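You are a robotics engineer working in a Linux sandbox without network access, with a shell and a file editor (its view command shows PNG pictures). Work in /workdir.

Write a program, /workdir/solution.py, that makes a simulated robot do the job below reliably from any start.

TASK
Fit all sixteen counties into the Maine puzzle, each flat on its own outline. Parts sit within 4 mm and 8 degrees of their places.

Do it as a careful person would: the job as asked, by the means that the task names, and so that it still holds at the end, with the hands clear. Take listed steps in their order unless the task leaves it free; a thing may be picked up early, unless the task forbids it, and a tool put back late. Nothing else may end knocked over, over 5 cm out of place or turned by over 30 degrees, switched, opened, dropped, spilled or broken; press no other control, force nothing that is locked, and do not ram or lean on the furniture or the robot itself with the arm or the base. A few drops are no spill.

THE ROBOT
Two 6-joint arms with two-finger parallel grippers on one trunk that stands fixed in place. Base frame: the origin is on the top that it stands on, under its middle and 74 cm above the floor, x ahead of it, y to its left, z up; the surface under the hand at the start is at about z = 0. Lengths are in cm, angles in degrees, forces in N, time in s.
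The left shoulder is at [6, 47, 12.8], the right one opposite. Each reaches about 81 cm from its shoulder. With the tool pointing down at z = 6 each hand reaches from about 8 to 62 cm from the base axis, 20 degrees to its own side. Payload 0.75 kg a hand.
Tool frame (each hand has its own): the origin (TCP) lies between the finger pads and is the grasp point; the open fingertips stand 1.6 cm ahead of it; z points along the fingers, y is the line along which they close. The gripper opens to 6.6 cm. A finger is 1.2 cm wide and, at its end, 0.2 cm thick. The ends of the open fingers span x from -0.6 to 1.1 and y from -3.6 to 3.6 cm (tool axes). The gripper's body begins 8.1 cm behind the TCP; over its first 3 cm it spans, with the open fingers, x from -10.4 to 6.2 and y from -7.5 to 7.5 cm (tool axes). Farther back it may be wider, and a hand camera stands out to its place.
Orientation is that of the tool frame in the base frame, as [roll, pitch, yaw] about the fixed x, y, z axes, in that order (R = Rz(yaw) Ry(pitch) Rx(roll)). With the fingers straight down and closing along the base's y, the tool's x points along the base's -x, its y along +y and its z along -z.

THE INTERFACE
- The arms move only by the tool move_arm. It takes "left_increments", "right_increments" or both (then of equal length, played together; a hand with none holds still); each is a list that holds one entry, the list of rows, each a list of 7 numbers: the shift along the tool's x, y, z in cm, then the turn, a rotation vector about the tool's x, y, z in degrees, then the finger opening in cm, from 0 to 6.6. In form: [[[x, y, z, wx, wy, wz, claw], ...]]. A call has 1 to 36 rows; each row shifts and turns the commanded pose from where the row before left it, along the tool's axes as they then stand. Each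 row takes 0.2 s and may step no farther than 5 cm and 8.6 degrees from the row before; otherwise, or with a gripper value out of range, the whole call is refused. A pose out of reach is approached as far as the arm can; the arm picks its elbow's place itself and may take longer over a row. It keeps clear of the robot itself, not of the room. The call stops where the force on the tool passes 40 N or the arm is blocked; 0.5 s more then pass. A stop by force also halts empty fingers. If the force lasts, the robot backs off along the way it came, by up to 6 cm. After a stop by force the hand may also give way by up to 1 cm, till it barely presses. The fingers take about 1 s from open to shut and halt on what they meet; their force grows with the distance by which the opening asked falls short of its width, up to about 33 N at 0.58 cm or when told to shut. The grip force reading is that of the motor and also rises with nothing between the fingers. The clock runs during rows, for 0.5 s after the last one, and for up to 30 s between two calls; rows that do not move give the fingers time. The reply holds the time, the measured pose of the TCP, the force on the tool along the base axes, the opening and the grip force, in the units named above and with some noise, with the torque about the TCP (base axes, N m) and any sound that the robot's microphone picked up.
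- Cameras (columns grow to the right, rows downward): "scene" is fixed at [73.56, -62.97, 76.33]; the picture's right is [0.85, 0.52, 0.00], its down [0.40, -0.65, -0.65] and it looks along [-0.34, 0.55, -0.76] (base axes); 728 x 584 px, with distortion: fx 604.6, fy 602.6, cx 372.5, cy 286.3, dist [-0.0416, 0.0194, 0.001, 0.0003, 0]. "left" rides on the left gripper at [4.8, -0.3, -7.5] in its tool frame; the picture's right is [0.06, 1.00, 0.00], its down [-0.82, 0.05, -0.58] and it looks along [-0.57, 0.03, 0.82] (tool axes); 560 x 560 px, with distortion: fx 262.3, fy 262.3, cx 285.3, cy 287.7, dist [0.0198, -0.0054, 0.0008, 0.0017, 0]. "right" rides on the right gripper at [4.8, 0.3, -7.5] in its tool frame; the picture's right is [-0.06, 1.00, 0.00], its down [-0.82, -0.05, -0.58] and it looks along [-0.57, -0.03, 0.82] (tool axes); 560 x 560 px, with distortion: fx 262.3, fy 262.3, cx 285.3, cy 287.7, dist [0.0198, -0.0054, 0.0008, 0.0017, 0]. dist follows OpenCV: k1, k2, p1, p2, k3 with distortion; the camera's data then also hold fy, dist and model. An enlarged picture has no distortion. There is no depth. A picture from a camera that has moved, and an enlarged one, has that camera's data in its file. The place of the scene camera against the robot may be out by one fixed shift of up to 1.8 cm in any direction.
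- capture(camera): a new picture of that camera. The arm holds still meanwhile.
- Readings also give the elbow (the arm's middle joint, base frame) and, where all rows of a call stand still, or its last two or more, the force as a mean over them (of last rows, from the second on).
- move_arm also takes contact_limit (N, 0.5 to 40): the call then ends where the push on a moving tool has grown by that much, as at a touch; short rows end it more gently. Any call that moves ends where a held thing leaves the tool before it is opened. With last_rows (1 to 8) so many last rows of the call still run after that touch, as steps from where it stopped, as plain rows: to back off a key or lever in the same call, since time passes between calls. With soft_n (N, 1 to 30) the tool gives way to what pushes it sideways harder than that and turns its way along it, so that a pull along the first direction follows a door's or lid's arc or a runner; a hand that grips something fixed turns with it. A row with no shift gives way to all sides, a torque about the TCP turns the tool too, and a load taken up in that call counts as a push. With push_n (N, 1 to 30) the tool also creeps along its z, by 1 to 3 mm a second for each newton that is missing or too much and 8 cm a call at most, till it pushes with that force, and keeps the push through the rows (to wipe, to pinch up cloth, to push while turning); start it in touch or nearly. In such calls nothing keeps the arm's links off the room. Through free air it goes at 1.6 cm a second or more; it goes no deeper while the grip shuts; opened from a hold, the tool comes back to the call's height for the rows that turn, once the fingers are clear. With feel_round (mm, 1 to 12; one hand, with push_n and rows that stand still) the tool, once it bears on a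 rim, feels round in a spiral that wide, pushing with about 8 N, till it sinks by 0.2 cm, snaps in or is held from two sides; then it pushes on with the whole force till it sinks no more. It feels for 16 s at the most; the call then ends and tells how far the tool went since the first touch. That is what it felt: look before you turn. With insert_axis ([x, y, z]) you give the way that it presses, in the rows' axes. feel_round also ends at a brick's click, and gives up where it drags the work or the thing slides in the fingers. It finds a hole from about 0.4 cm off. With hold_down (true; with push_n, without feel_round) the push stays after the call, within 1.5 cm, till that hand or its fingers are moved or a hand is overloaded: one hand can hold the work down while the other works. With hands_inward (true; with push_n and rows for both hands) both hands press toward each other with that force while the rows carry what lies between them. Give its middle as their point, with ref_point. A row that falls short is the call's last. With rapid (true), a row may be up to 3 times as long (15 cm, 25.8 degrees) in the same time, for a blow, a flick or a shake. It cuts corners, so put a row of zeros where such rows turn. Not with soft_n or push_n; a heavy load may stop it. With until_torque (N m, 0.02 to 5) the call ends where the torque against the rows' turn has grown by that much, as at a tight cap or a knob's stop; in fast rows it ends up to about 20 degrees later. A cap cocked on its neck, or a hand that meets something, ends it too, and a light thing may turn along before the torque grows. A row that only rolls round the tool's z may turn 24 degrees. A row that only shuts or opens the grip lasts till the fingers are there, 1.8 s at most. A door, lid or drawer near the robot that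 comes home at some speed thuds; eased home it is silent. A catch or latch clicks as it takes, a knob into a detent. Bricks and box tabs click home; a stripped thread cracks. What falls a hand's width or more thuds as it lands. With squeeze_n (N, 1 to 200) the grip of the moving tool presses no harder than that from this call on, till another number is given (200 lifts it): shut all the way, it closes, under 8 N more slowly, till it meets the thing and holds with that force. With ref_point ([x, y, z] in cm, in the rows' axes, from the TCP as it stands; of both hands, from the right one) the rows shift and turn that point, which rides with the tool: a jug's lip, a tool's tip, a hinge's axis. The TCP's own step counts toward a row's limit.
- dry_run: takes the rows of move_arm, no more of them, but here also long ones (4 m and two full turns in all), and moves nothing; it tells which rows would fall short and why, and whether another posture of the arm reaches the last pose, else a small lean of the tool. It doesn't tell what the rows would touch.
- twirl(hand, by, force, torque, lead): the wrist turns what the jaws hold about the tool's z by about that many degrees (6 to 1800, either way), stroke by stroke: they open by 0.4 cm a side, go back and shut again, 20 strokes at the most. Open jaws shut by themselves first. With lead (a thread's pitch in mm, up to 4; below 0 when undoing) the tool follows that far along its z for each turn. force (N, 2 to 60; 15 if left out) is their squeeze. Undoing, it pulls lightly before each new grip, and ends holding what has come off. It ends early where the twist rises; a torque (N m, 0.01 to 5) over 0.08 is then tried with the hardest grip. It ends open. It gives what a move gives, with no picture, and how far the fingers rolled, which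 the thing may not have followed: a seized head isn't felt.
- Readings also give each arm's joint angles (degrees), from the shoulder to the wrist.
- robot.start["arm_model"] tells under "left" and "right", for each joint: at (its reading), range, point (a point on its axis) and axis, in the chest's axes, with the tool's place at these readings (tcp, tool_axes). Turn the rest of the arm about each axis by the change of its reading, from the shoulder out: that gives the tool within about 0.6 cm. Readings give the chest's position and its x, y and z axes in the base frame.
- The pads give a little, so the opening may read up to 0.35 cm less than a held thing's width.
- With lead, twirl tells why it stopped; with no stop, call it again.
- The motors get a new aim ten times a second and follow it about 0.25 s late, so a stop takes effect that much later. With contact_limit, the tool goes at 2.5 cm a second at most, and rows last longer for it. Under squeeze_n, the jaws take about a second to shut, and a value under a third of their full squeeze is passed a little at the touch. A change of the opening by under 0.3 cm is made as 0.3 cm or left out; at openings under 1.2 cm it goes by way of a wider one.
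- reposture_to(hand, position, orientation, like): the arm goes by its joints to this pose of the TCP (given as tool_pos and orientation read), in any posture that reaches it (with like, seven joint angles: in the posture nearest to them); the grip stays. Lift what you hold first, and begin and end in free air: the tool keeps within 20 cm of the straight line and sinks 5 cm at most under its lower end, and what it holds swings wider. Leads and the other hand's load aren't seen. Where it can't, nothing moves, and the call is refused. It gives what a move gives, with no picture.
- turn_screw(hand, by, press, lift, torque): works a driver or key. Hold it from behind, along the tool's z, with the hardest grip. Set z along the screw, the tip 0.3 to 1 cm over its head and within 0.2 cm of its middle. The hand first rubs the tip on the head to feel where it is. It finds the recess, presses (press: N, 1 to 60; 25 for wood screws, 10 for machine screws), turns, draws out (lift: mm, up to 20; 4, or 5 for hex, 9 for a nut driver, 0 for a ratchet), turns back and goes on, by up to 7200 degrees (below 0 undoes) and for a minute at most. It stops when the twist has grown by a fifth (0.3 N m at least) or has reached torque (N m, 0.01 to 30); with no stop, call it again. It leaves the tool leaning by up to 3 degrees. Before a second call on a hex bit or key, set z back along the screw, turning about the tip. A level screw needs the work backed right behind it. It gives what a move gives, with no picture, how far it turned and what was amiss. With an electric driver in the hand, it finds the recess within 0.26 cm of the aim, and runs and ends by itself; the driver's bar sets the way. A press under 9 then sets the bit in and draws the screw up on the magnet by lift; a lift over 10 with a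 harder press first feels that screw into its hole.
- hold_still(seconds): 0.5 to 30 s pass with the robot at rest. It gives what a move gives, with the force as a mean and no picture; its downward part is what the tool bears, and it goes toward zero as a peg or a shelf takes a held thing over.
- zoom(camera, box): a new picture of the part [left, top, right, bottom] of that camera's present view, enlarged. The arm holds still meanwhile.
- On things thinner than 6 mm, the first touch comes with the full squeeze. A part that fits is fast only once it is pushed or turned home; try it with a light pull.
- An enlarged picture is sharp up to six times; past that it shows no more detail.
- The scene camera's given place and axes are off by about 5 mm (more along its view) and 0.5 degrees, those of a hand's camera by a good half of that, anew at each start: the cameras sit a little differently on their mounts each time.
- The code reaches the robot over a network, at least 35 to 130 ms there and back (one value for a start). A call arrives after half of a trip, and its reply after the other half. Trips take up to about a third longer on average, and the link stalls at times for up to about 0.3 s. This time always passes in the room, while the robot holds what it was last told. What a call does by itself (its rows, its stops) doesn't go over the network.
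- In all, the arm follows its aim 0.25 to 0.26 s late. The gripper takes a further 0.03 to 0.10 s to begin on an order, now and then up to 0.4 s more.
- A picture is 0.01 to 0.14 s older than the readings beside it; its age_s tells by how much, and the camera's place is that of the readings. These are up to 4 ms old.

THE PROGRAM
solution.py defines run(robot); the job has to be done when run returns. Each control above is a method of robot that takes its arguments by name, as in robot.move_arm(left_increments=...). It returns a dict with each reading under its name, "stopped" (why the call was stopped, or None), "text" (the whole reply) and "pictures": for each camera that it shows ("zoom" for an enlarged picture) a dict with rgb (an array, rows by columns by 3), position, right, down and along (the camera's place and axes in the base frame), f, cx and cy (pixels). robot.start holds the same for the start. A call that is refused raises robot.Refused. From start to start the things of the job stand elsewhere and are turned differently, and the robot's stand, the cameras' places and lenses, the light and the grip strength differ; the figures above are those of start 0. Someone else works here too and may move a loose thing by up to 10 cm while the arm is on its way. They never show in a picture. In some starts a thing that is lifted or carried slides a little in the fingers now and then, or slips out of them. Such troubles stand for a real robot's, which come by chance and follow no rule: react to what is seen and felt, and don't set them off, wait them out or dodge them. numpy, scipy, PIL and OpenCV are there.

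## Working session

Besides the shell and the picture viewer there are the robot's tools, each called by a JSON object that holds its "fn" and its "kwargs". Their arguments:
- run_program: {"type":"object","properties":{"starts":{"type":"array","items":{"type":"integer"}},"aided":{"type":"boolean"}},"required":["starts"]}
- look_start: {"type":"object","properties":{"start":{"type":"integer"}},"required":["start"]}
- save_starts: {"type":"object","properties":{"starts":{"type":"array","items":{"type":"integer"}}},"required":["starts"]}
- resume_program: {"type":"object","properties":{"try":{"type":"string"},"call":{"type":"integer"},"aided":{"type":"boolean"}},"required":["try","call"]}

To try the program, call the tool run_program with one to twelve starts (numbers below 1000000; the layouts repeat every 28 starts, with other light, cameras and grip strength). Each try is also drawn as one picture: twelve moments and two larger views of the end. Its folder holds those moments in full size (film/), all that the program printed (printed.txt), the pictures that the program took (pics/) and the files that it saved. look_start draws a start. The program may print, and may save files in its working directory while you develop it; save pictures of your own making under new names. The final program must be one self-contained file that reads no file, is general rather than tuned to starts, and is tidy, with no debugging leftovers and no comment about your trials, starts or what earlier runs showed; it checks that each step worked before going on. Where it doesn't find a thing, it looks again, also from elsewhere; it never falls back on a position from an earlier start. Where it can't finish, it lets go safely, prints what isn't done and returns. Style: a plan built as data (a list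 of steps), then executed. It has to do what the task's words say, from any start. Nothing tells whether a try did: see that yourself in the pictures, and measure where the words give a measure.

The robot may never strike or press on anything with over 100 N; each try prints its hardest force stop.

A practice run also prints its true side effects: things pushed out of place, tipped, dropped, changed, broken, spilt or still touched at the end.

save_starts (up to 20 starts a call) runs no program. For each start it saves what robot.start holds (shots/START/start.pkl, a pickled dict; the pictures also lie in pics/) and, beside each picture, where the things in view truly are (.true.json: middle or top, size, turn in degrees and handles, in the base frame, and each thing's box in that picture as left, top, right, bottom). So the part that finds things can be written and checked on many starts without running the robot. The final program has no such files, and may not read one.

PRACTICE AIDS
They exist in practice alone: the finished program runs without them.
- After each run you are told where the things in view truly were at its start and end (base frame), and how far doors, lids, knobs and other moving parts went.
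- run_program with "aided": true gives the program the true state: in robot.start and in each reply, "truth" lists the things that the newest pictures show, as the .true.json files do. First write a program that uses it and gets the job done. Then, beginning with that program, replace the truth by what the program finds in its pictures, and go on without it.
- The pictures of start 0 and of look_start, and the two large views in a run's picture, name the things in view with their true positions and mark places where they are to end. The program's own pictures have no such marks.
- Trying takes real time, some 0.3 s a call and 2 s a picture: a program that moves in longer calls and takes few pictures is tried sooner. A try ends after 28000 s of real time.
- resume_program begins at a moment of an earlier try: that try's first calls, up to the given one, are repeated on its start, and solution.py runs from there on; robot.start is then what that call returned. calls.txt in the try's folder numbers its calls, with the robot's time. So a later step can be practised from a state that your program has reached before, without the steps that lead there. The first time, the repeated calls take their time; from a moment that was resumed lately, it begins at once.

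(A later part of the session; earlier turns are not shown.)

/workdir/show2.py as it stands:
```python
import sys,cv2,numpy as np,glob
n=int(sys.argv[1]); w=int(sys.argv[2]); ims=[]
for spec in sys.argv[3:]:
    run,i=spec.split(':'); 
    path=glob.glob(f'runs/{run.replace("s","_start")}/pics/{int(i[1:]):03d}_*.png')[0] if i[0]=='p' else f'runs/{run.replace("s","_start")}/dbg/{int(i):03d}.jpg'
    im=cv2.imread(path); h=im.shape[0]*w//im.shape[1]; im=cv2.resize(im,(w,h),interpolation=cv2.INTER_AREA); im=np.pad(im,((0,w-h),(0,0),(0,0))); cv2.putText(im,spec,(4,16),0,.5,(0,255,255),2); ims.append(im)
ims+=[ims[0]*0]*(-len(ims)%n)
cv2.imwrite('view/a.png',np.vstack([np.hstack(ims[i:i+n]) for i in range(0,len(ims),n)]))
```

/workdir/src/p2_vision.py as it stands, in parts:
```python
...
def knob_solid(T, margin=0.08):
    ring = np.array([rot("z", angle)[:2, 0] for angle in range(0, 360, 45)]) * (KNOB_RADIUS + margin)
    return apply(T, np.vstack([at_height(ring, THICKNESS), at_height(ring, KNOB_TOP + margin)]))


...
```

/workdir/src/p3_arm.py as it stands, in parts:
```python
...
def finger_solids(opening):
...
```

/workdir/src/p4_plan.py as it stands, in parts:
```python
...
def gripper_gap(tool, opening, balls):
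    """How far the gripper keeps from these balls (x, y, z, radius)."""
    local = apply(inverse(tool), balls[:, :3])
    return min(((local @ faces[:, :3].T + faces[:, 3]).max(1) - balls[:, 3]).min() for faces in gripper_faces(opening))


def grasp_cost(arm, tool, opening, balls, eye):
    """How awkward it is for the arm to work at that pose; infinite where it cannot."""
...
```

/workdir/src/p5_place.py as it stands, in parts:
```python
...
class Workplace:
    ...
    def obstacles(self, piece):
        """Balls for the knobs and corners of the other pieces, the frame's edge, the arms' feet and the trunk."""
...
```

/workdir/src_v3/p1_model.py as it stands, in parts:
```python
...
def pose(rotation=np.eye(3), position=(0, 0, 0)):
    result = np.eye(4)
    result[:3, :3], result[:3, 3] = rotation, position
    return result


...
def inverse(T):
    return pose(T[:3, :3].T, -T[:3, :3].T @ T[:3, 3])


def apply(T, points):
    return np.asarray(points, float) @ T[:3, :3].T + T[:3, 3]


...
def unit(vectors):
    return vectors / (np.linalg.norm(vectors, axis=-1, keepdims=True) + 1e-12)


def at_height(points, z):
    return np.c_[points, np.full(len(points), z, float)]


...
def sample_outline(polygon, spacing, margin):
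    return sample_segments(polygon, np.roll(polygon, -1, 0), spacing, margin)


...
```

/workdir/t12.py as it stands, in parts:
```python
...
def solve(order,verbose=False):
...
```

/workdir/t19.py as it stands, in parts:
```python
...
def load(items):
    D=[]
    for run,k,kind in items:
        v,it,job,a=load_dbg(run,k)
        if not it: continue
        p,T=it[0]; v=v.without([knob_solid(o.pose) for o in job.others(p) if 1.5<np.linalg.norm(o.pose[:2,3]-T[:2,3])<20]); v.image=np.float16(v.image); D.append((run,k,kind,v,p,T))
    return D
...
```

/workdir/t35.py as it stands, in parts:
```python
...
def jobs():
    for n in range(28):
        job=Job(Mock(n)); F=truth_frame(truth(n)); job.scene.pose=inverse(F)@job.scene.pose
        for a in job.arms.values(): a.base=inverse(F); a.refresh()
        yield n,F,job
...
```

View /workdir/view/a.png

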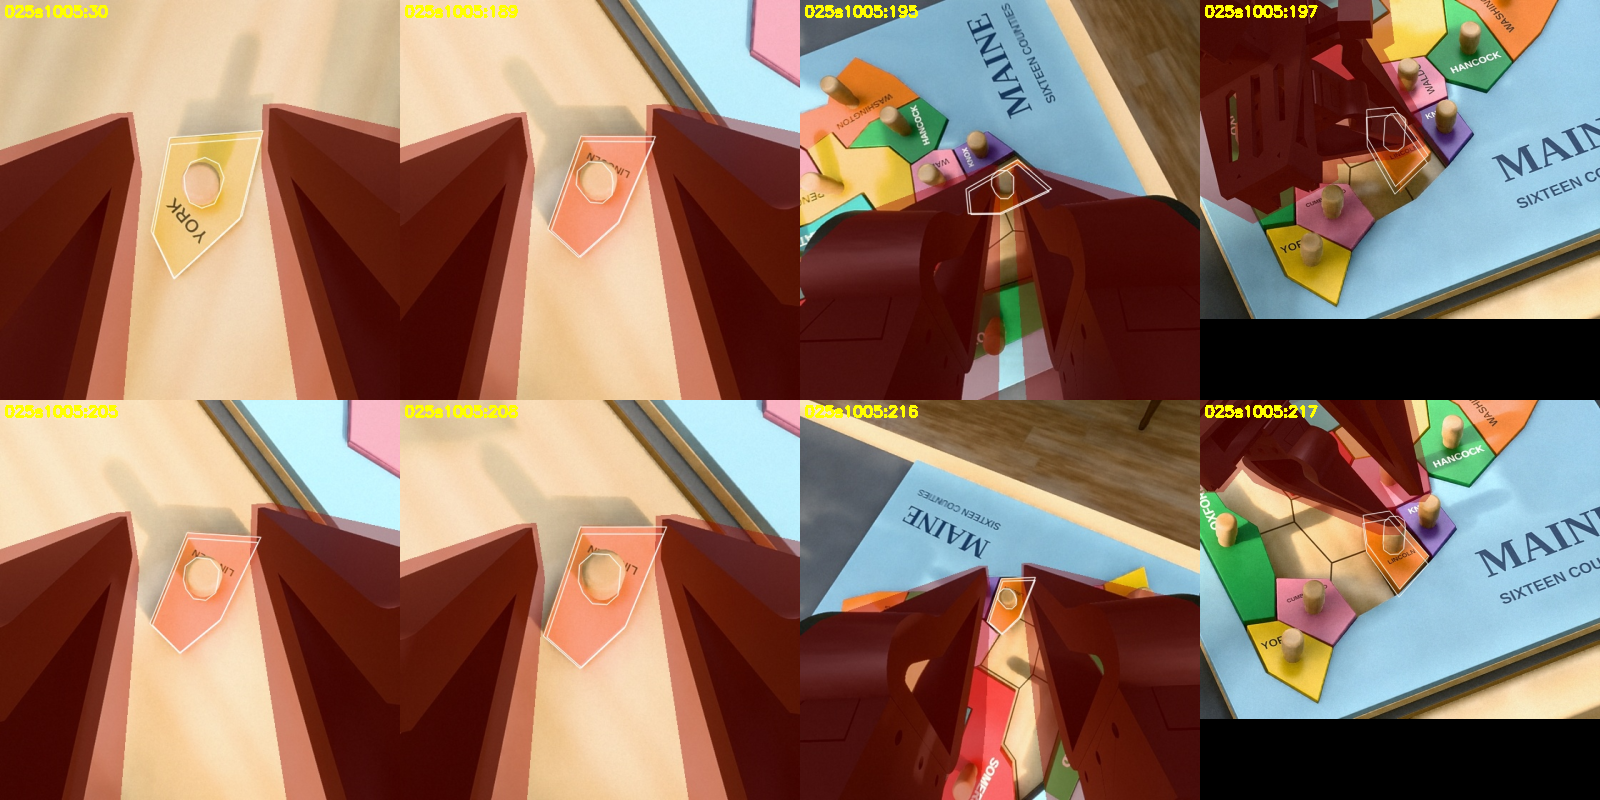

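```bash
cd /workdir && awk '/STEP fit Knox/{f=1} f{print} /STEP fit Androscoggin/{if(f)exit}' runs/025_start1001/log.txt | cut -c1-170 | head -110
```

```text
[495] STEP fit Knox True 673 
[495] ===== Lincoln left lean 20 cost 10.8 [ 30.  3.  0.6 180.  0. ] 
[499] identify Lincoln left (74, 1.0, array([ 18.8 , -16.75,   0.74, 121.04,   4.01]))  <157>
[500]    e [ 0.37 0.04 -0.07 -0.2 -0.1  0.36] 
[501] resight Lincoln 66 0.97 [ 0.63 -0.77 0.58 -0.  0.02 0.01]  <158>
[502]    e [ 0.05 -0.02 0.06 0.05 -0.09 0.23] 
[503]    e [-0.24 -0.08 -0.15 0.1 -0.18 -0.31] 
[504]    e [ 0.3  0.2  0.04 -0.02 -0.  -0.04] 
[504] at grasp [ 0.3  0.2  0.04 -0.02 -0.  -0.04] 
[505] width 0.95 
[507] resight Lincoln 32 0.91 [-0.63 -0.73 0.9 -0.03 0.03 0.13]  <159>
[508]    e [-0.11 0.04 0.25 -0.14 0.1  0.08] 
[511] ===== Lincoln left lean 28 cost 7.5 False 
[516] identify Lincoln left (79, 1.0, array([ 29.92,   3.11,   0.69, 179.44,   3.43]))  <160>
[517]    e [-0.42 -0.1  0.07 0.18 -0.19 0.16] 
[518] resight Lincoln 79 1.0 [ 0.02 0.3  0.06 -0.01 -0.02 -0.01]  <161>
[519]    e [-0.2  0.37 0.04 -0.07 -0.  0.04] 
[519] at grasp [-0.2  0.37 0.04 -0.07 -0.  0.04] 
[520] width 0.95 
[522] resight Lincoln 44 0.85 [ 0.72 0.61 0.23 -0.06 -0.03 -0.04]  <162>
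[523] track 132 1.0 [0.01 0.01 0. ] 
[524]    e [ 0.06 0.12 -0.  -0.2  0.  0.47] 
[525]    e [-0.34 0.22 0.19 -0.2 -0.13 0.16] 
[526]    e [-0.27 -0.24 0.08 -0.05 -0.09 0.06] 
[527] frame 63 1.0 [ 0.02 0.02 -0. ] 
[527]       flat Waldo 8 0.47 [ 0.26 0.05 -0.05] [1.03 0.04 0.04] 
[527]       flat Knox 23 1.0 [ 0.04 0.03 -0.11] [-0.37 -0.07 -0.09] 
[528] camera 328 0.66 [ 0.06 -0.06 0.06 -0.04 -0.11 -0.01] elbow 42 
[528] piece 2 41 0.98 vs goal [ 0.09 -1.04 1.63 -0.54 0.35 1.01] change [-0.19 -1.21 1.8  0.09 0.07 0.02]  <163>
[528]  <164>
[528] way in [-0.7 0.1] 0.27 
[528]    e [-0.09 1.04 -1.63 -0.17 -0.24 -0.06] 
[529]    e [ 1.21 0.75 -0.49 0.04 0.05 -0.2 ] 
[530]    e [ 1.05 0.9 -0.57 -0.06 -0.02 0.18] 
[531]    e [ 0.51 -0.02 -0.07 -0.1  0.05 -0.09] 
[532]    e [ 0.46 -0.46 -0.18 -0.01 0.09 -0.16] 
[533]    e [ 0.53 -0.3  0.25 -0.02 0.02 -0. ] 
[533] hover [ 0.53 -0.3  0.25 -0.02 0.02 -0. ] 
[534] lowered [-0.05 -0.13 -0.09 -0.04 -0.02 0.16] 
[535] frame 48 1.0 [ 0.03 0.01 -0. ] 
[535]       flat Oxford 30 0.97 [ 0.58 -0.05 0. ] [ 0.77 -0.05 -0.02] 
[536] camera 316 0.69 [-0.12 -0.02 0.  -0.07 -0.12 -0.01] elbow 43 
[536] piece 2 30 0.94 vs goal [ 0.29 0.21 -0.06 -0.7  0.12 -0.07] change [ 0.3 -0.02 -0.14 -0.04 -0.09 0.08]  <165>
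[536]  <166>
[536]    e [-0.29 -0.21 0.06 0.7 -0.12 0.17] 
[537]    e [-0.24 1.78 -0.11 0.15 -0.19 -0.05] 
[538]    e [ 0.46 2.07 -0.04 0.09 0.02 -0.1 ] 
[539]    e [ 0.42 2.11 -0.01 0.08 0.  -0.18] 
[540]    e [-0.11 2.3 -0.07 0.1 -0.15 0.06] 
[541]    e [ 0.31 2.49 0.08 0.12 -0.04 -0.09] 
[543] frame 50 1.0 [ 0.03 0.02 -0. ] 
[543]       flat Knox 13 1.0 [0.29 0.13 0.01] [-0.12 0.04 0.03] 
[544] camera 289 0.64 [-0.06 0.08 -0.01 -0.05 -0.11 0. ] elbow 42 
[544] piece 2 36 1.0 vs goal [-1.1 -2.99 -0.98 -0.05 -0.04 0.2 ] change [-0.51 -0.23 -1.07 0.03 -0.09 0.13]  <167>
[544]  <168>
[547] frame 57 1.0 [0.03 0.02 0. ] 
[547]       flat Waldo 11 0.22 [ 0.5  0.05 -0.04] [1.27 0.04 0.05] 
[547]       flat Knox 53 1.0 [ 0.16 0.11 -0.09] [-0.25 0.02 -0.07] 
[548] camera 457 0.77 [ 0.01 0.07 -0.09 -0.03 -0.07 -0.04] elbow 37 
[548] piece 2 93 1.01 vs goal [-0.3 -1.94 -0.74 0.01 -0.03 0.02] change [ 0.8  1.05 0.23 0.05 0.01 -0.18]  <169>
[548]  <170>
[548] STEP fit Lincoln True 740 
[548] ===== Sagadahoc right lean 42 cost 4.6 False 
[552] identify Sagadahoc right (75, 1.0, array([ -41.67,   10.07,    0.53, -169.28,    5.15]))  <171>
[553]    e [-0.2  0.01 0.11 -0.3  0.08 0.19] 
[554]    e [-0.77 -0.3 -0.35 0.12 -0.06 -0.04] 
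[555] resight Sagadahoc 76 0.95 [-0.25 -0.46 -0.04 0.02 -0.02 -0.07]  <172>
[556]    e [-0.35 -0.07 -0.01 -0.03 -0.11 0.01] 
[556] at grasp [-0.35 -0.07 -0.01 -0.03 -0.11 0.01] 
[557] width 0.95 
[559] resight Sagadahoc 18 1.0 [ 0.5  0.27 -0.88 0.02 -0.01 -0.05]  <173>
[560] resight Sagadahoc 18 1.0 [ 0.49 0.29 -0.91 0.02 -0.01 -0.05]  <174>
[561] track 187 1.0 [ 0.02 0.  -0. ] 
[562]    e [-0.14 -0.08 0.15 0.05 0.09 0.02] 
[563] frame 64 1.0 [-0.01 0.04 -0. ] 
[563]       flat Waldo 46 0.53 [ 1.6 -0.02 0.3 ] [ 2.36 -0.03 0.39] 
[564] camera 193 0.91 [-0.  -0.01 -0.12 -0.01 0.01 0.15] elbow 35 
[564] piece 2 63 0.91 vs goal [ 1.43 0.22 0.08 -0.01 0.21 1.27] change [ 1.29 0.14 0.11 -0.08 0.1  0.29]  <175>
[564]  <176>
[564] way in [0.08 0.25] 0.16 
[564]    e [-1.43 -0.22 -0.08 0.09 0.03 -0.32] 
[565]    e [-2.  -0.26 -0.25 0.09 -0.16 0.66] 
[566]    e [-1.07 0.48 -0.04 -0.09 0.13 -0.38] 
[567]    e [-1.64 0.04 -0.27 0.02 -0.09 0.18] 
[568]    e [-1.32 0.35 -0.03 0.  0.04 0.14] 
[568] hover [-1.32 0.35 -0.03 0.  0.04 0.14] 
[569] lowered [-1.66 0.21 -0.16 0.01 -0.11 0.11] 
[570] frame 51 1.0 [ 0.01 0.03 -0. ] 
[570]       flat Waldo 51 0.59 [ 1.69 -0.02 0.31] [ 2.45 -0.04 0.4 ] 
[571] camera 211 0.94 [ 0.04 -0.  -0.13 -0.02 0.  0.02] elbow 37 
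[571] piece 2 56 0.98 vs goal [ 2.94 0.27 -0.9  0.12 0.35 0.12] change [ 1.33 0.47 -1.21 0.03 -0.01 0.14]  <177>
[571]  <178>
[571]    e [-2.94 -0.27 0.9 -0.11 -0.36 -0.01] 
[572]    e [-1.67 -1.06 -0.  -0.06 -0.09 -0.03] 
[573]    e [-1.37 -1.39 0.15 0.05 -0.  -0.01] 
[574]    e [-1.34 -1.49 0.14 0.06 -0.  -0.01] 
[575]    e [-1.38 -1.17 0.09 -0.04 -0.03 -0.05] 
[576]    e [-1.4 -1.33 0.11 0.  -0.03 -0.02] 
[577] frame 52 1.0 [ 0.  0.03 -0. ] 
[577]       flat Waldo 54 0.63 [ 1.83 -0.03 0.3 ] [ 2.6 -0.05 0.39] 
[578] camera 196 0.92 [ 0.01 -0.  -0.13 -0.01 0.  0.04] elbow 37 
[578] piece 2 59 0.97 vs goal [ 2.56 1.48 -0.44 -0.  0.06 0.12] change [ 1.18 0.14 -0.44 -0.02 0.02 0.04]  <179>
[578]  <180>
[581] frame 67 0.99 [-0.  0.04 -0. ] 
[581]       flat Waldo 42 0.49 [ 1.69 -0.03 0.3 ] [ 2.46 -0.05 0.38] 
[582] camera 204 0.8 [-0.12 -0.35 -0.22 0.11 -0.02 0.02] elbow 34 
[582] piece 2 100 0.94 vs goal [-0.52 -0.28 0.24 -0.06 0.02 -0.05] change [-3.08 -1.75 0.67 -0.05 -0.04 -0.17]  <181>
[582]  <182>
[582] STEP fit Sagadahoc True 779 
[582] ===== Androscoggin right lean 35 cost 3.0 False 
```

```bash
cd /workdir && cat t35.py; grep -l "linprog\|LEANINGS" t*.py | tr '\n' ' '; for f in $(grep -l "linprog" t*.py); do echo "#### $f"; cat $f; done | head -120
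```

```text
# put costs per piece over layouts, for a given order
from t24 import *
def puts(job,name,before):
    p=job.pieces[name]
    for o in job.pieces.values(): o.pose=o.goal if o.name in before else None
    return [job.costs(a,p,p.goal,TIGHT_OPENING).min() for a in job.arms.values()]
def jobs():
    for n in range(28):
        job=Job(Mock(n)); F=truth_frame(truth(n)); job.scene.pose=inverse(F)@job.scene.pose
        for a in job.arms.values(): a.base=inverse(F); a.refresh()
        yield n,F,job
if __name__=='__main__':
    J=sorted(jobs(),key=lambda j:-j[1][0,3]); print([(n,*F[:2,3].round(1)) for n,F,_ in J[:9]]); J=J[:9]
    base='York Oxford Cumberland Aroostook Washington Hancock Penobscot Piscataquis Somerset'.split()
    for name,bef in [('York',None),('Cumberland','York Oxford'),('Waldo',''),('Waldo','Knox Lincoln'),('Knox','Waldo'),('Knox','Waldo Lincoln'),('Knox','Lincoln'),('Lincoln','Waldo Knox'),('Lincoln','Waldo'),('Lincoln','Waldo Sagadahoc'),('Sagadahoc','Waldo Knox Lincoln'),('Androscoggin','Waldo Knox Lincoln Sagadahoc'),('Kennebec','Waldo Knox Lincoln Sagadahoc Androscoggin')]:
        b=[] if bef is None else bef.split() if name=='Cumberland' else base+bef.split()
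        print(f'{name:12s}{str(bef):45s}',' '.join('%4.1f/%4.1f'%tuple(puts(j,name,b)) for _,_,j in J),flush=True)
t12.py t36.py #### t12.py
from lib import *
from scipy.optimize import linprog
import sys
P={n:Piece(n) for n in COUNTIES}; N=list(P)
E={}
for n,(c,ring) in COUNTIES.items():
    if area_and_centroid(CORNERS[ring])[0]<0: ring=ring[::-1]
    for a,b in zip(ring,ring[1:]+ring[:1]):
        d=unit(CORNERS[b]-CORNERS[a]); E[(a,b)]=(n,np.array([d[1],-d[0]]))
C=[(n,E.get((b,a),(None,))[0],nr) for (a,b),(n,nr) in E.items()]
KEEP=.035; MAXG=.17
def solve(order,verbose=False):
    rank={n:i for i,n in enumerate(order)}; ix={n:i*6 for i,n in enumerate(N)}  # gx gy ex ey c cost
    A=[];b=[]
    def con(d,v):
        r=np.zeros(96)
        for k,x in d: r[k:k+np.size(x)]+=x
        A.append(r); b.append(v)
    for n,m,nr in C:
        i=ix[n]
        if m is None: con([(i,nr)],.105-KEEP); con([(i+2,nr),(i+4,1)],.105)
        elif rank[m]<rank[n]: con([(i,nr),(ix[m],-nr)],.09-KEEP); con([(i+2,nr),(ix[m],-nr),(i+4,1)],.09)
    for n in N:
        i=ix[n]
        for a in range(0,360,30):
            u=rot('z',a)[:2,0]; con([(i,u)],MAXG); con([(i+2,u),(i,-u)],1.0)
        f=lambda c:np.exp(-((c-P[n].radius*.005)/.11)**2)
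        ks=np.array([.1,.13,.16,.2,.25,.3])+P[n].radius*.005
        for c0,c1 in zip(ks,ks[1:]):
            s=(f(c1)-f(c0))/(c1-c0); con([(i+4,s),(i+5,-1)],s*c0-f(c0))
    c=np.zeros(96); c[5::6]=1
    r=linprog(c,np.array(A),b,bounds=[(None,None)]*4*1 and [((0,None) if k%6==5 else (None,.35) if k%6==4 else (None,None)) for k in range(96)])
    if verbose:
        for n in order: print(f'{n:13s}',r.x[ix[n]:ix[n]+6].round(2),round(P[n].radius,1))
    return r.fun
def score(order):
    late=sum(1 for i,n in enumerate(order) for m in order[:i] if P[n].home[1,3]<-4 and P[m].home[1,3]>P[n].home[1,3]+1.5 and np.linalg.norm(P[m].home[:2,3]-P[n].home[:2,3])<6)
    return solve(order)+.02*late
if __name__=='__main__':
    o='York Oxford Cumberland Sagadahoc Lincoln Knox Androscoggin Kennebec Waldo Washington Hancock Franklin Somerset Penobscot Aroostook Piscataquis'.split()
    best=score(o); print(best)
    rng=np.random.default_rng(int(sys.argv[1])); t=time.time(); cur=o; cs=best
    while time.time()-t<200:
        c=list(cur); x=c.pop(rng.integers(1,16)); c.insert(rng.integers(1,16),x); s=score(c)
        if s<cs+.04*(1-(time.time()-t)/200)*rng.exponential(): cur,cs=c,s
        if s<best: o,best=c,s
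    print(best,o); solve(o,True)
```

```bash
cd /workdir && cp -r src src_v4 && cat ed.py && cat > t41.py <<'E'
# tables for order search: per layout, piece, arm, grasp: base cost, gaps to each other piece, seen count
from t35 import *
def covered(eye,points,solids):
    out=np.zeros(len(points),bool)
    for faces in solids:
        slope=(points-eye)@faces[:,:3].T; t=-(faces[:,:3]@eye+faces[:,3])/(slope+1e-12)
        out|=np.where(slope<0,t,0).max(1)<np.where(slope>0,t,1).min(1)
    return out
def faces(s): return np.unique(ConvexHull(s).equations.round(4),axis=0)
pad=box((-1,1),(-1,1),(-1,1))
SOL=[faces((s[:,None]+.12*pad).reshape(-1,3)) for s in finger_solids(.95)+BODY_SOLIDS]
KN=faces(knob_solid(np.eye(4),.12))
def seen(piece,grasp,eye_tool,n=99):
    P=at_height(sample_outline(piece.outline,EDGE_PITCH,.1)[0],THICKNESS)
    return (~covered(eye_tool,apply(inverse(grasp),P),SOL[:n])&~covered(apply(grasp,eye_tool),P,[KN])).sum()
if __name__=='__main__':
    T={}
    for n,F,job in sorted(jobs(),key=lambda j:-j[1][0,3])[:28:2]:
        for p in job.pieces.values(): p.pose=None
        base=job.obstacles(None)
        for p in job.pieces.values():
            rows=[]
            B={o.name:np.array([[*apply(o.goal,z*UP),.6] for z in (1.3,2.2)]+[[*c,0] for c in apply(o.goal,at_height(o.outline,THICKNESS))]) for o in job.pieces.values() if o is not p and np.linalg.norm(o.goal[:2,3]-p.goal[:2,3])<12}
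            for ai,a in enumerate(job.arms.values()):
                for gi,g in enumerate(GRASPS):
                    tool=p.goal@g; c=grasp_cost(a,tool,TIGHT_OPENING,base,job.scene.pose[:3,3])
                    if c>12: continue
                    c-=.3*(unit(job.scene.pose[:3,3]-tool[:3,3])@-tool[:3,2]>.8)
                    rows.append([ai,gi,c,seen(p,g,a.mount[:3,3],2),seen(p,g,apply(inverse(tool),job.scene.pose[:3,3]))]+[gripper_gap(tool,TIGHT_OPENING,B[m]) if m in B else 9 for m in COUNTIES])
            T[n,p.name]=np.array(rows).reshape(-1,21)
        print(n,F[:2,3].round(1),flush=True)
    pickle.dump(T,open('/tmp/order_tables.pkl','wb'))
E
time python t41.py
```

```text
def sub(path, old, new, count=1):
    path='/workdir/src/'+[f for f in __import__('os').listdir('/workdir/src') if f.startswith(path)][0]
    s=open(path).read()
    assert s.count(old)>=1, (path, old)
    open(path,'w').write(s.replace(old,new,count))
25 [50.1  2.2]
19 [49.9  7.5]
2 [49.5  7. ]
11 [49.5  7. ]
14 [49.5  7. ]
18 [49.5  7. ]
5 [49.4 -2.3]
21 [48.9  6.4]
22 [46.7  7.9]
7 [44.5  2. ]
0 [43.4  2.9]
26 [39.8  1.4]
10 [39.5 -3. ]
12 [34.5  2. ]
real	1m40.887s
user	1m38.239s
sys	0m0.258s
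```

```bash
cd /workdir && cat > t42.py <<'E'
from t12 import *
import functools
T=pickle.load(open('/tmp/order_tables.pkl','rb')); LAY=[25,19,2,5,21,22,7,0,26,10,12]; W=np.array([1,1,3,1,1,1,1.5,1.5,1,1,1.]); W/=W.sum()
NB={n:[m for m in N if m!=n and np.linalg.norm(P[n].home[:2,3]-P[m].home[:2,3])<12] for n in N}
@functools.lru_cache(None)
def put(name,before):
    out=[]
    for l in LAY:
        t=T[l,name]; gap=t[:,[5+N.index(m) for m in before]].min(1,initial=9)
        c=t[:,2]+4*np.maximum(1-gap/.35,0)**2+3*np.maximum(1-(t[:,3]+t[:,4])/70,0)**2+99*(gap<-.15); k=c.argmin()
        out.append((min(c[k],12),gap[k],t[k,3],t[k,4],t[k,0],t[k,1]//36))
    return np.array(out)
def puts(order): return {n:put(n,tuple(sorted(m for m in order[:i] if m in NB[n]))) for i,n in enumerate(order)}
def score(order): return solve(order)+.06*sum(W@np.maximum(v[:,0]-2.5,0)**1.5 for v in puts(order).values())
def show(o):
    print(round(solve(o,True),2),round(score(o),2))
    for n,v in puts(o).items(): print(f'{n:13s}',' '.join(f"{'RL'[int(r[4])]}{r[0]:4.1f}/{min(r[1],.99):5.2f}/{int(r[2]):3d}+{int(r[3]):<3d}" for r in v[[0,1,2,3,4,6,8,10]]))
if __name__=='__main__':
    o=list(LEANINGS)
    if sys.argv[1]=='0': show(o)
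    else:
        rng=np.random.default_rng(int(sys.argv[1])); t=time.time(); cur=o; best=cs=score(o); D=240
        while time.time()-t<D:
            c=list(cur); i=rng.integers(0,16); k=rng.integers(1,4); x=c[i:i+k]; del c[i:i+k]; j=rng.integers(0,len(c)+1); c[j:j]=x; s=score(c)
            if s<cs+.12*(1-(time.time()-t)/D)*rng.exponential(): cur,cs=c,s
            if s<best: o,best=c,s
        print(best,' '.join(o)); show(o)
E
python t42.py 0; (OMP_NUM_THREADS=1 python t42.py 1 > /tmp/o1.txt & OMP_NUM_THREADS=1 python t42.py 2 > /tmp/o2.txt; wait); cat /tmp/o1.txt /tmp/o2.txt
```

```text
York          [-0.   -0.12  0.25  0.72  0.35  0.  ] 2.9
Oxford        [-0.07 -0.02  0.93 -0.16  0.32  0.  ] 5.7
Cumberland    [-0.11 -0.07  0.45  0.56  0.35  0.  ] 2.5
Aroostook     [-0.01  0.07 -0.08 -0.93  0.2   0.14] 7.9
Washington    [ 0.04 -0.06 -0.05 -0.    0.13  0.42] 4.6
Hancock       [ 0.03  0.06 -0.67  0.8   0.26  0.01] 3.9
Penobscot     [ 0.05  0.   -0.93 -0.29  0.22  0.07] 6.4
Piscataquis   [ 0.05  0.13 -0.95 -0.11  0.27  0.01] 5.4
Somerset      [ 0.09  0.15 -0.1  -0.85  0.24  0.03] 6.9
Waldo         [ 0.09  0.05 -0.49 -0.77  0.33  0.  ] 2.3
Knox          [ 0.06  0.1  -0.89 -0.26  0.32  0.  ] 2.1
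Lincoln       [ 0.13 -0.01 -0.62 -0.03  0.35  0.  ] 2.6
Sagadahoc     [-0.09 -0.09 -0.09  0.91  0.26  0.01] 2.1
Androscoggin  [-0.1  -0.14  0.18  0.85  0.26  0.01] 2.4
Kennebec      [ 0.14 -0.02 -0.03  0.03  0.21  0.05] 2.6
Franklin      [ 0.12  0.12  0.05 -0.06  0.17  0.17] 4.3
0.92 1.05
York          R 2.4/ 0.99/ 40+73  R 3.2/ 0.99/ 36+58  R 3.0/ 0.99/ 39+72  R 1.7/ 0.99/ 43+61  R 2.7/ 0.99/ 39+50  R 1.4/ 0.99/ 45+68  R 0.9/ 0.99/ 46+70  R 0.7/ 0.99/ 51+64 
Oxford        R 1.3/ 0.99/104+137 R 1.8/ 0.99/ 90+101 R 1.6/ 0.99/ 81+145 R 0.9/ 0.99/ 84+97  R 1.5/ 0.99/ 81+69  R 0.8/ 0.99/ 85+102 R 0.5/ 0.99/ 78+151 R 0.4/ 0.99/ 98+113
Cumberland    R 2.3/ 0.62/ 35+66  L 2.7/ 0.88/ 27+69  L 2.7/ 0.88/ 26+58  R 1.6/ 0.61/ 38+56  R 2.6/ 0.77/ 33+54  R 1.4/ 0.45/ 39+64  R 0.9/ 0.46/ 45+63  R 0.7/ 0.42/ 46+67 
Aroostook     L 0.5/ 0.99/234+246 L 0.4/ 0.99/234+309 L 0.4/ 0.99/226+268 R 0.7/ 0.99/194+269 L 0.4/ 0.99/226+305 L 0.4/ 0.99/210+314 L 0.4/ 0.99/196+202 L 0.3/ 0.99/195+310
Washington    L 0.8/ 0.99/ 97+109 L 0.5/ 0.99/ 92+142 L 0.6/ 0.99/ 90+107 L 1.0/ 0.99/ 96+141 L 0.5/ 0.99/ 91+148 L 0.5/ 0.99/101+149 L 0.4/ 0.99/106+82  L 0.4/ 0.99/113+126
Hancock       L 1.2/ 0.99/ 53+43  L 0.8/ 0.99/ 61+81  L 0.8/ 0.99/ 61+78  L 1.5/ 0.99/ 56+79  L 0.8/ 0.99/ 61+94  L 0.8/ 0.99/ 53+75  L 0.6/ 0.99/ 54+44  L 0.4/ 0.99/ 61+84 
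Penobscot     L 0.9/ 0.82/123+146 L 0.6/ 0.70/126+155 L 0.6/ 0.70/126+146 R 1.2/ 0.41/140+148 L 0.6/ 0.70/126+196 L 0.6/ 0.81/142+194 L 0.5/ 0.79/113+147 L 0.4/ 0.73/148+153
Piscataquis   L 0.9/ 0.99/112+126 L 0.6/ 0.99/125+156 L 0.6/ 0.99/125+104 R 0.8/ 0.99/127+121 L 0.6/ 0.99/125+169 L 0.7/ 0.99/116+164 R 0.5/ 0.99/123+165 L 0.4/ 0.94/117+162
Somerset      R 0.9/ 0.73/124+209 L 0.9/ 0.99/144+170 L 0.9/ 0.99/144+154 R 0.7/ 0.88/133+158 L 0.9/ 0.99/144+216 R 0.7/ 0.95/125+162 R 0.5/ 0.67/128+208 R 0.4/ 0.82/125+162
Waldo         L 1.7/ 0.94/ 32+40  L 1.2/ 0.84/ 43+67  L 1.2/ 0.84/ 43+62  R 1.6/ 0.99/ 38+59  L 1.2/ 0.99/ 40+64  L 1.2/ 0.99/ 42+67  L 0.9/ 0.77/ 42+60  L 0.6/ 0.80/ 46+68 
Knox          L 2.4/ 0.58/ 20+27  L 1.4/ 0.35/ 24+40  L 1.4/ 0.35/ 24+41  R 2.2/ 0.41/ 24+41  L 1.4/ 0.35/ 24+49  L 1.3/ 0.60/ 26+49  L 1.0/ 0.32/ 28+41  L 0.7/ 0.68/ 32+46 
Lincoln       R 4.7/ 0.10/ 34+65  L 5.2/ 0.08/ 53+53  L 5.2/ 0.08/ 53+46  R 2.7/ 0.25/ 22+50  L 5.1/ 0.08/ 53+69  R 2.2/ 0.42/ 23+50  R 1.5/ 0.27/ 25+70  R 0.9/ 0.41/ 29+64 
Sagadahoc     R 2.5/ 0.37/ 18+58  L 3.0/ 0.21/ 25+49  L 3.1/ 0.21/ 25+47  R 1.8/ 0.55/ 30+48  L 3.0/ 0.21/ 25+59  R 1.7/ 0.39/ 30+54  R 1.1/ 0.50/ 29+58  R 0.8/ 0.44/ 35+63 
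Androscoggin  R 1.8/ 0.66/ 27+62  L 2.0/ 0.84/ 33+55  L 2.0/ 0.84/ 33+48  R 1.3/ 0.48/ 32+50  L 2.0/ 0.84/ 33+62  R 1.1/ 0.53/ 34+54  R 0.8/ 0.72/ 36+59  R 0.5/ 0.63/ 30+55 
Kennebec      R 1.8/ 0.90/ 38+75  L 1.5/ 0.84/ 47+67  L 1.5/ 0.84/ 47+58  R 1.3/ 0.95/ 41+64  L 1.5/ 0.84/ 47+74  R 1.3/ 0.89/ 41+77  R 0.9/ 0.88/ 44+74  R 0.6/ 0.68/ 48+79 
Franklin      R 1.1/ 0.85/ 62+102 L 1.5/ 0.99/ 51+95  R 1.4/ 0.96/ 60+89  R 0.8/ 0.92/ 67+85  R 1.3/ 0.96/ 60+78  R 0.8/ 0.74/ 66+88  R 0.5/ 0.95/ 65+93  R 0.4/ 0.95/ 64+92 
1.0461833770477387 York Oxford Cumberland Aroostook Washington Hancock Penobscot Piscataquis Somerset Waldo Knox Lincoln Sagadahoc Androscoggin Kennebec Franklin
York          [-0.   -0.12  0.25  0.72  0.35  0.  ] 2.9
Oxford        [-0.07 -0.02  0.93 -0.16  0.32  0.  ] 5.7
Cumberland    [-0.11 -0.07  0.45  0.56  0.35  0.  ] 2.5
Aroostook     [-0.01  0.07 -0.08 -0.93  0.2   0.14] 7.9
Washington    [ 0.04 -0.06 -0.05 -0.    0.13  0.42] 4.6
Hancock       [ 0.03  0.06 -0.67  0.8   0.26  0.01] 3.9
Penobscot     [ 0.05  0.   -0.93 -0.29  0.22  0.07] 6.4
Piscataquis   [ 0.05  0.13 -0.95 -0.11  0.27  0.01] 5.4
Somerset      [ 0.09  0.15 -0.1  -0.85  0.24  0.03] 6.9
Waldo         [ 0.09  0.05 -0.49 -0.77  0.33  0.  ] 2.3
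Knox          [ 0.06  0.1  -0.89 -0.26  0.32  0.  ] 2.1
Lincoln       [ 0.13 -0.01 -0.62 -0.03  0.35  0.  ] 2.6
Sagadahoc     [-0.09 -0.09 -0.09  0.91  0.26  0.01] 2.1
Androscoggin  [-0.1  -0.14  0.18  0.85  0.26  0.01] 2.4
Kennebec      [ 0.14 -0.02 -0.03  0.03  0.21  0.05] 2.6
Franklin      [ 0.12  0.12  0.05 -0.06  0.17  0.17] 4.3
0.92 1.05
York          R 2.4/ 0.99/ 40+73  R 3.2/ 0.99/ 36+58  R 3.0/ 0.99/ 39+72  R 1.7/ 0.99/ 43+61  R 2.7/ 0.99/ 39+50  R 1.4/ 0.99/ 45+68  R 0.9/ 0.99/ 46+70  R 0.7/ 0.99/ 51+64 
Oxford        R 1.3/ 0.99/104+137 R 1.8/ 0.99/ 90+101 R 1.6/ 0.99/ 81+145 R 0.9/ 0.99/ 84+97  R 1.5/ 0.99/ 81+69  R 0.8/ 0.99/ 85+102 R 0.5/ 0.99/ 78+151 R 0.4/ 0.99/ 98+113
Cumberland    R 2.3/ 0.62/ 35+66  L 2.7/ 0.88/ 27+69  L 2.7/ 0.88/ 26+58  R 1.6/ 0.61/ 38+56  R 2.6/ 0.77/ 33+54  R 1.4/ 0.45/ 39+64  R 0.9/ 0.46/ 45+63  R 0.7/ 0.42/ 46+67 
Aroostook     L 0.5/ 0.99/234+246 L 0.4/ 0.99/234+309 L 0.4/ 0.99/226+268 R 0.7/ 0.99/194+269 L 0.4/ 0.99/226+305 L 0.4/ 0.99/210+314 L 0.4/ 0.99/196+202 L 0.3/ 0.99/195+310
Washington    L 0.8/ 0.99/ 97+109 L 0.5/ 0.99/ 92+142 L 0.6/ 0.99/ 90+107 L 1.0/ 0.99/ 96+141 L 0.5/ 0.99/ 91+148 L 0.5/ 0.99/101+149 L 0.4/ 0.99/106+82  L 0.4/ 0.99/113+126
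Hancock       L 1.2/ 0.99/ 53+43  L 0.8/ 0.99/ 61+81  L 0.8/ 0.99/ 61+78  L 1.5/ 0.99/ 56+79  L 0.8/ 0.99/ 61+94  L 0.8/ 0.99/ 53+75  L 0.6/ 0.99/ 54+44  L 0.4/ 0.99/ 61+84 
Penobscot     L 0.9/ 0.82/123+146 L 0.6/ 0.70/126+155 L 0.6/ 0.70/126+146 R 1.2/ 0.41/140+148 L 0.6/ 0.70/126+196 L 0.6/ 0.81/142+194 L 0.5/ 0.79/113+147 L 0.4/ 0.73/148+153
Piscataquis   L 0.9/ 0.99/112+126 L 0.6/ 0.99/125+156 L 0.6/ 0.99/125+104 R 0.8/ 0.99/127+121 L 0.6/ 0.99/125+169 L 0.7/ 0.99/116+164 R 0.5/ 0.99/123+165 L 0.4/ 0.94/117+162
Somerset      R 0.9/ 0.73/124+209 L 0.9/ 0.99/144+170 L 0.9/ 0.99/144+154 R 0.7/ 0.88/133+158 L 0.9/ 0.99/144+216 R 0.7/ 0.95/125+162 R 0.5/ 0.67/128+208 R 0.4/ 0.82/125+162
Waldo         L 1.7/ 0.94/ 32+40  L 1.2/ 0.84/ 43+67  L 1.2/ 0.84/ 43+62  R 1.6/ 0.99/ 38+59  L 1.2/ 0.99/ 40+64  L 1.2/ 0.99/ 42+67  L 0.9/ 0.77/ 42+60  L 0.6/ 0.80/ 46+68 
Knox          L 2.4/ 0.58/ 20+27  L 1.4/ 0.35/ 24+40  L 1.4/ 0.35/ 24+41  R 2.2/ 0.41/ 24+41  L 1.4/ 0.35/ 24+49  L 1.3/ 0.60/ 26+49  L 1.0/ 0.32/ 28+41  L 0.7/ 0.68/ 32+46 
Lincoln       R 4.7/ 0.10/ 34+65  L 5.2/ 0.08/ 53+53  L 5.2/ 0.08/ 53+46  R 2.7/ 0.25/ 22+50  L 5.1/ 0.08/ 53+69  R 2.2/ 0.42/ 23+50  R 1.5/ 0.27/ 25+70  R 0.9/ 0.41/ 29+64 
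Sagadahoc     R 2.5/ 0.37/ 18+58  L 3.0/ 0.21/ 25+49  L 3.1/ 0.21/ 25+47  R 1.8/ 0.55/ 30+48  L 3.0/ 0.21/ 25+59  R 1.7/ 0.39/ 30+54  R 1.1/ 0.50/ 29+58  R 0.8/ 0.44/ 35+63 
Androscoggin  R 1.8/ 0.66/ 27+62  L 2.0/ 0.84/ 33+55  L 2.0/ 0.84/ 33+48  R 1.3/ 0.48/ 32+50  L 2.0/ 0.84/ 33+62  R 1.1/ 0.53/ 34+54  R 0.8/ 0.72/ 36+59  R 0.5/ 0.63/ 30+55 
Kennebec      R 1.8/ 0.90/ 38+75  L 1.5/ 0.84/ 47+67  L 1.5/ 0.84/ 47+58  R 1.3/ 0.95/ 41+64  L 1.5/ 0.84/ 47+74  R 1.3/ 0.89/ 41+77  R 0.9/ 0.88/ 44+74  R 0.6/ 0.68/ 48+79 
Franklin      R 1.1/ 0.85/ 62+102 L 1.5/ 0.99/ 51+95  R 1.4/ 0.96/ 60+89  R 0.8/ 0.92/ 67+85  R 1.3/ 0.96/ 60+78  R 0.8/ 0.74/ 66+88  R 0.5/ 0.95/ 65+93  R 0.4/ 0.95/ 64+92 
1.0461833770477387 York Oxford Cumberland Aroostook Washington Hancock Penobscot Piscataquis Somerset Waldo Knox Lincoln Sagadahoc Androscoggin Kennebec Franklin
York          [-0.   -0.12  0.25  0.72  0.35  0.  ] 2.9
Oxford        [-0.07 -0.02  0.93 -0.16  0.32  0.  ] 5.7
Cumberland    [-0.11 -0.07  0.45  0.56  0.35  0.  ] 2.5
Aroostook     [-0.01  0.07 -0.08 -0.93  0.2   0.14] 7.9
Washington    [ 0.04 -0.06 -0.05 -0.    0.13  0.42] 4.6
Hancock       [ 0.03  0.06 -0.67  0.8   0.26  0.01] 3.9
Penobscot     [ 0.05  0.   -0.93 -0.29  0.22  0.07] 6.4
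Piscataquis   [ 0.05  0.13 -0.95 -0.11  0.27  0.01] 5.4
Somerset      [ 0.09  0.15 -0.1  -0.85  0.24  0.03] 6.9
Waldo         [ 0.09  0.05 -0.49 -0.77  0.33  0.  ] 2.3
Knox          [ 0.06  0.1  -0.89 -0.26  0.32  0.  ] 2.1
Lincoln       [ 0.13 -0.01 -0.62 -0.03  0.35  0.  ] 2.6
Sagadahoc     [-0.09 -0.09 -0.09  0.91  0.26  0.01] 2.1
Androscoggin  [-0.1  -0.14  0.18  0.85  0.26  0.01] 2.4
Kennebec      [ 0.14 -0.02 -0.03  0.03  0.21  0.05] 2.6
Franklin      [ 0.12  0.12  0.05 -0.06  0.17  0.17] 4.3
0.92 1.05
York          R 2.4/ 0.99/ 40+73  R 3.2/ 0.99/ 36+58  R 3.0/ 0.99/ 39+72  R 1.7/ 0.99/ 43+61  R 2.7/ 0.99/ 39+50  R 1.4/ 0.99/ 45+68  R 0.9/ 0.99/ 46+70  R 0.7/ 0.99/ 51+64 
Oxford        R 1.3/ 0.99/104+137 R 1.8/ 0.99/ 90+101 R 1.6/ 0.99/ 81+145 R 0.9/ 0.99/ 84+97  R 1.5/ 0.99/ 81+69  R 0.8/ 0.99/ 85+102 R 0.5/ 0.99/ 78+151 R 0.4/ 0.99/ 98+113
Cumberland    R 2.3/ 0.62/ 35+66  L 2.7/ 0.88/ 27+69  L 2.7/ 0.88/ 26+58  R 1.6/ 0.61/ 38+56  R 2.6/ 0.77/ 33+54  R 1.4/ 0.45/ 39+64  R 0.9/ 0.46/ 45+63  R 0.7/ 0.42/ 46+67 
Aroostook     L 0.5/ 0.99/234+246 L 0.4/ 0.99/234+309 L 0.4/ 0.99/226+268 R 0.7/ 0.99/194+269 L 0.4/ 0.99/226+305 L 0.4/ 0.99/210+314 L 0.4/ 0.99/196+202 L 0.3/ 0.99/195+310
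Washington    L 0.8/ 0.99/ 97+109 L 0.5/ 0.99/ 92+142 L 0.6/ 0.99/ 90+107 L 1.0/ 0.99/ 96+141 L 0.5/ 0.99/ 91+148 L 0.5/ 0.99/101+149 L 0.4/ 0.99/106+82  L 0.4/ 0.99/113+126
Hancock       L 1.2/ 0.99/ 53+43  L 0.8/ 0.99/ 61+81  L 0.8/ 0.99/ 61+78  L 1.5/ 0.99/ 56+79  L 0.8/ 0.99/ 61+94  L 0.8/ 0.99/ 53+75  L 0.6/ 0.99/ 54+44  L 0.4/ 0.99/ 61+84 
Penobscot     L 0.9/ 0.82/123+146 L 0.6/ 0.70/126+155 L 0.6/ 0.70/126+146 R 1.2/ 0.41/140+148 L 0.6/ 0.70/126+196 L 0.6/ 0.81/142+194 L 0.5/ 0.79/113+147 L 0.4/ 0.73/148+153
Piscataquis   L 0.9/ 0.99/112+126 L 0.6/ 0.99/125+156 L 0.6/ 0.99/125+104 R 0.8/ 0.99/127+121 L 0.6/ 0.99/125+169 L 0.7/ 0.99/116+164 R 0.5/ 0.99/123+165 L 0.4/ 0.94/117+162
Somerset      R 0.9/ 0.73/124+209 L 0.9/ 0.99/144+170 L 0.9/ 0.99/144+154 R 0.7/ 0.88/133+158 L 0.9/ 0.99/144+216 R 0.7/ 0.95/125+162 R 0.5/ 0.67/128+208 R 0.4/ 0.82/125+162
Waldo         L 1.7/ 0.94/ 32+40  L 1.2/ 0.84/ 43+67  L 1.2/ 0.84/ 43+62  R 1.6/ 0.99/ 38+59  L 1.2/ 0.99/ 40+64  L 1.2/ 0.99/ 42+67  L 0.9/ 0.77/ 42+60  L 0.6/ 0.80/ 46+68 
Knox          L 2.4/ 0.58/ 20+27  L 1.4/ 0.35/ 24+40  L 1.4/ 0.35/ 24+41  R 2.2/ 0.41/ 24+41  L 1.4/ 0.35/ 24+49  L 1.3/ 0.60/ 26+49  L 1.0/ 0.32/ 28+41  L 0.7/ 0.68/ 32+46 
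Lincoln       R 4.7/ 0.10/ 34+65  L 5.2/ 0.08/ 53+53  L 5.2/ 0.08/ 53+46  R 2.7/ 0.25/ 22+50  L 5.1/ 0.08/ 53+69  R 2.2/ 0.42/ 23+50  R 1.5/ 0.27/ 25+70  R 0.9/ 0.41/ 29+64 
Sagadahoc     R 2.5/ 0.37/ 18+58  L 3.0/ 0.21/ 25+49  L 3.1/ 0.21/ 25+47  R 1.8/ 0.55/ 30+48  L 3.0/ 0.21/ 25+59  R 1.7/ 0.39/ 30+54  R 1.1/ 0.50/ 29+58  R 0.8/ 0.44/ 35+63 
Androscoggin  R 1.8/ 0.66/ 27+62  L 2.0/ 0.84/ 33+55  L 2.0/ 0.84/ 33+48  R 1.3/ 0.48/ 32+50  L 2.0/ 0.84/ 33+62  R 1.1/ 0.53/ 34+54  R 0.8/ 0.72/ 36+59  R 0.5/ 0.63/ 30+55 
Kennebec      R 1.8/ 0.90/ 38+75  L 1.5/ 0.84/ 47+67  L 1.5/ 0.84/ 47+58  R 1.3/ 0.95/ 41+64  L 1.5/ 0.84/ 47+74  R 1.3/ 0.89/ 41+77  R 0.9/ 0.88/ 44+74  R 0.6/ 0.68/ 48+79 
Franklin      R 1.1/ 0.85/ 62+102 L 1.5/ 0.99/ 51+95  R 1.4/ 0.96/ 60+89  R 0.8/ 0.92/ 67+85  R 1.3/ 0.96/ 60+78  R 0.8/ 0.74/ 66+88  R 0.5/ 0.95/ 65+93  R 0.4/ 0.95/ 64+92 
```

```bash
cd /workdir && cat > t43.py <<'E'
from t42 import *
import io,contextlib
base='York Oxford Cumberland Aroostook Washington Hancock Penobscot Piscataquis Somerset'
for o in [base+' Waldo Lincoln Knox Sagadahoc Androscoggin Kennebec Franklin',
          base+' Lincoln Knox Waldo Sagadahoc Androscoggin Kennebec Franklin',
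          'York Oxford Cumberland Sagadahoc Lincoln Knox Aroostook Washington Hancock Waldo Penobscot Piscataquis Somerset Androscoggin Kennebec Franklin',
          'York Oxford Cumberland Sagadahoc Lincoln Knox Androscoggin Aroostook Washington Hancock Penobscot Waldo Piscataquis Somerset Kennebec Franklin',
          'York Oxford Cumberland Sagadahoc Lincoln Knox Androscoggin Aroostook Washington Hancock Penobscot Piscataquis Somerset Waldo Kennebec Franklin']:
    o=o.split(); s=io.StringIO()
    with contextlib.redirect_stdout(s): r=solve(o,True)
    rooms=[float(l.split(']')[0].split()[-2]) for l in s.getvalue().splitlines()]; pu=puts(o)
    print(round(r,2),round(score(o),2)); print('  ',' '.join(f"{n[:4]} {x:.2f}/{pu[n][:3,0].max():.1f}/{min(pu[n][:,1].min(),.99):.2f}" for n,x in zip(o,rooms)))
E
python t43.py
```

```text
1.55 1.57
   York 0.35/3.2/0.99 Oxfo 0.32/1.8/0.99 Cumb 0.35/2.7/0.42 Aroo 0.20/0.5/0.99 Wash 0.13/0.8/0.99 Hanc 0.26/1.2/0.99 Peno 0.22/0.9/0.41 Pisc 0.28/0.9/0.94 Some 0.23/0.9/0.67 Wald 0.34/1.7/0.77 Linc 0.35/2.4/0.42 Knox 0.10/2.4/0.36 Saga 0.21/3.1/0.21 Andr 0.32/2.0/0.48 Kenn 0.19/1.8/0.48 Fran 0.15/1.5/0.74
1.74 1.75
   York 0.35/3.2/0.99 Oxfo 0.32/1.8/0.99 Cumb 0.35/2.7/0.42 Aroo 0.20/0.5/0.99 Wash 0.13/0.8/0.99 Hanc 0.26/1.2/0.99 Peno 0.22/0.9/0.41 Pisc 0.25/0.9/0.94 Some 0.23/0.9/0.67 Linc 0.35/2.4/0.99 Knox 0.14/2.4/0.43 Wald 0.15/1.7/0.46 Saga 0.19/3.1/0.21 Andr 0.30/2.0/0.48 Kenn 0.17/1.8/0.48 Fran 0.13/1.5/0.74
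1.95 1.96
   York 0.35/3.2/0.99 Oxfo 0.32/1.8/0.99 Cumb 0.35/2.7/0.42 Saga 0.35/2.5/0.37 Linc 0.35/2.4/0.47 Knox 0.15/2.4/0.43 Aroo 0.20/0.5/0.99 Wash 0.13/0.8/0.99 Hanc 0.25/1.2/0.99 Wald 0.35/1.7/0.46 Peno 0.17/0.9/0.41 Pisc 0.31/0.9/0.94 Some 0.14/0.9/0.67 Andr 0.29/2.0/0.48 Kenn 0.17/1.8/0.48 Fran 0.13/1.5/0.74
1.91 1.92
   York 0.35/3.2/0.99 Oxfo 0.32/1.8/0.99 Cumb 0.35/2.7/0.42 Saga 0.35/2.5/0.37 Linc 0.35/2.4/0.47 Knox 0.15/2.4/0.43 Andr 0.29/2.0/0.48 Aroo 0.20/0.5/0.99 Wash 0.13/0.8/0.99 Hanc 0.26/1.2/0.99 Peno 0.21/0.9/0.41 Wald 0.20/1.7/0.46 Pisc 0.23/0.9/0.94 Some 0.14/0.9/0.67 Kenn 0.17/1.8/0.48 Fran 0.13/1.5/0.74
1.63 1.64
   York 0.35/3.2/0.99 Oxfo 0.32/1.8/0.99 Cumb 0.35/2.7/0.42 Saga 0.35/2.5/0.37 Linc 0.35/2.4/0.47 Knox 0.14/2.4/0.43 Andr 0.30/2.0/0.48 Aroo 0.20/0.5/0.99 Wash 0.13/0.8/0.99 Hanc 0.26/1.2/0.99 Peno 0.22/0.9/0.41 Pisc 0.25/0.9/0.94 Some 0.23/0.9/0.67 Wald 0.15/1.7/0.46 Kenn 0.17/1.8/0.48 Fran 0.13/1.5/0.74
```

```bash
cd /workdir && python show2.py 3 520 025s1001:163 025s1001:164 025s1001:166 025s1001:168 025s1001:170 025s1001:176
```

```text
(no output)
```

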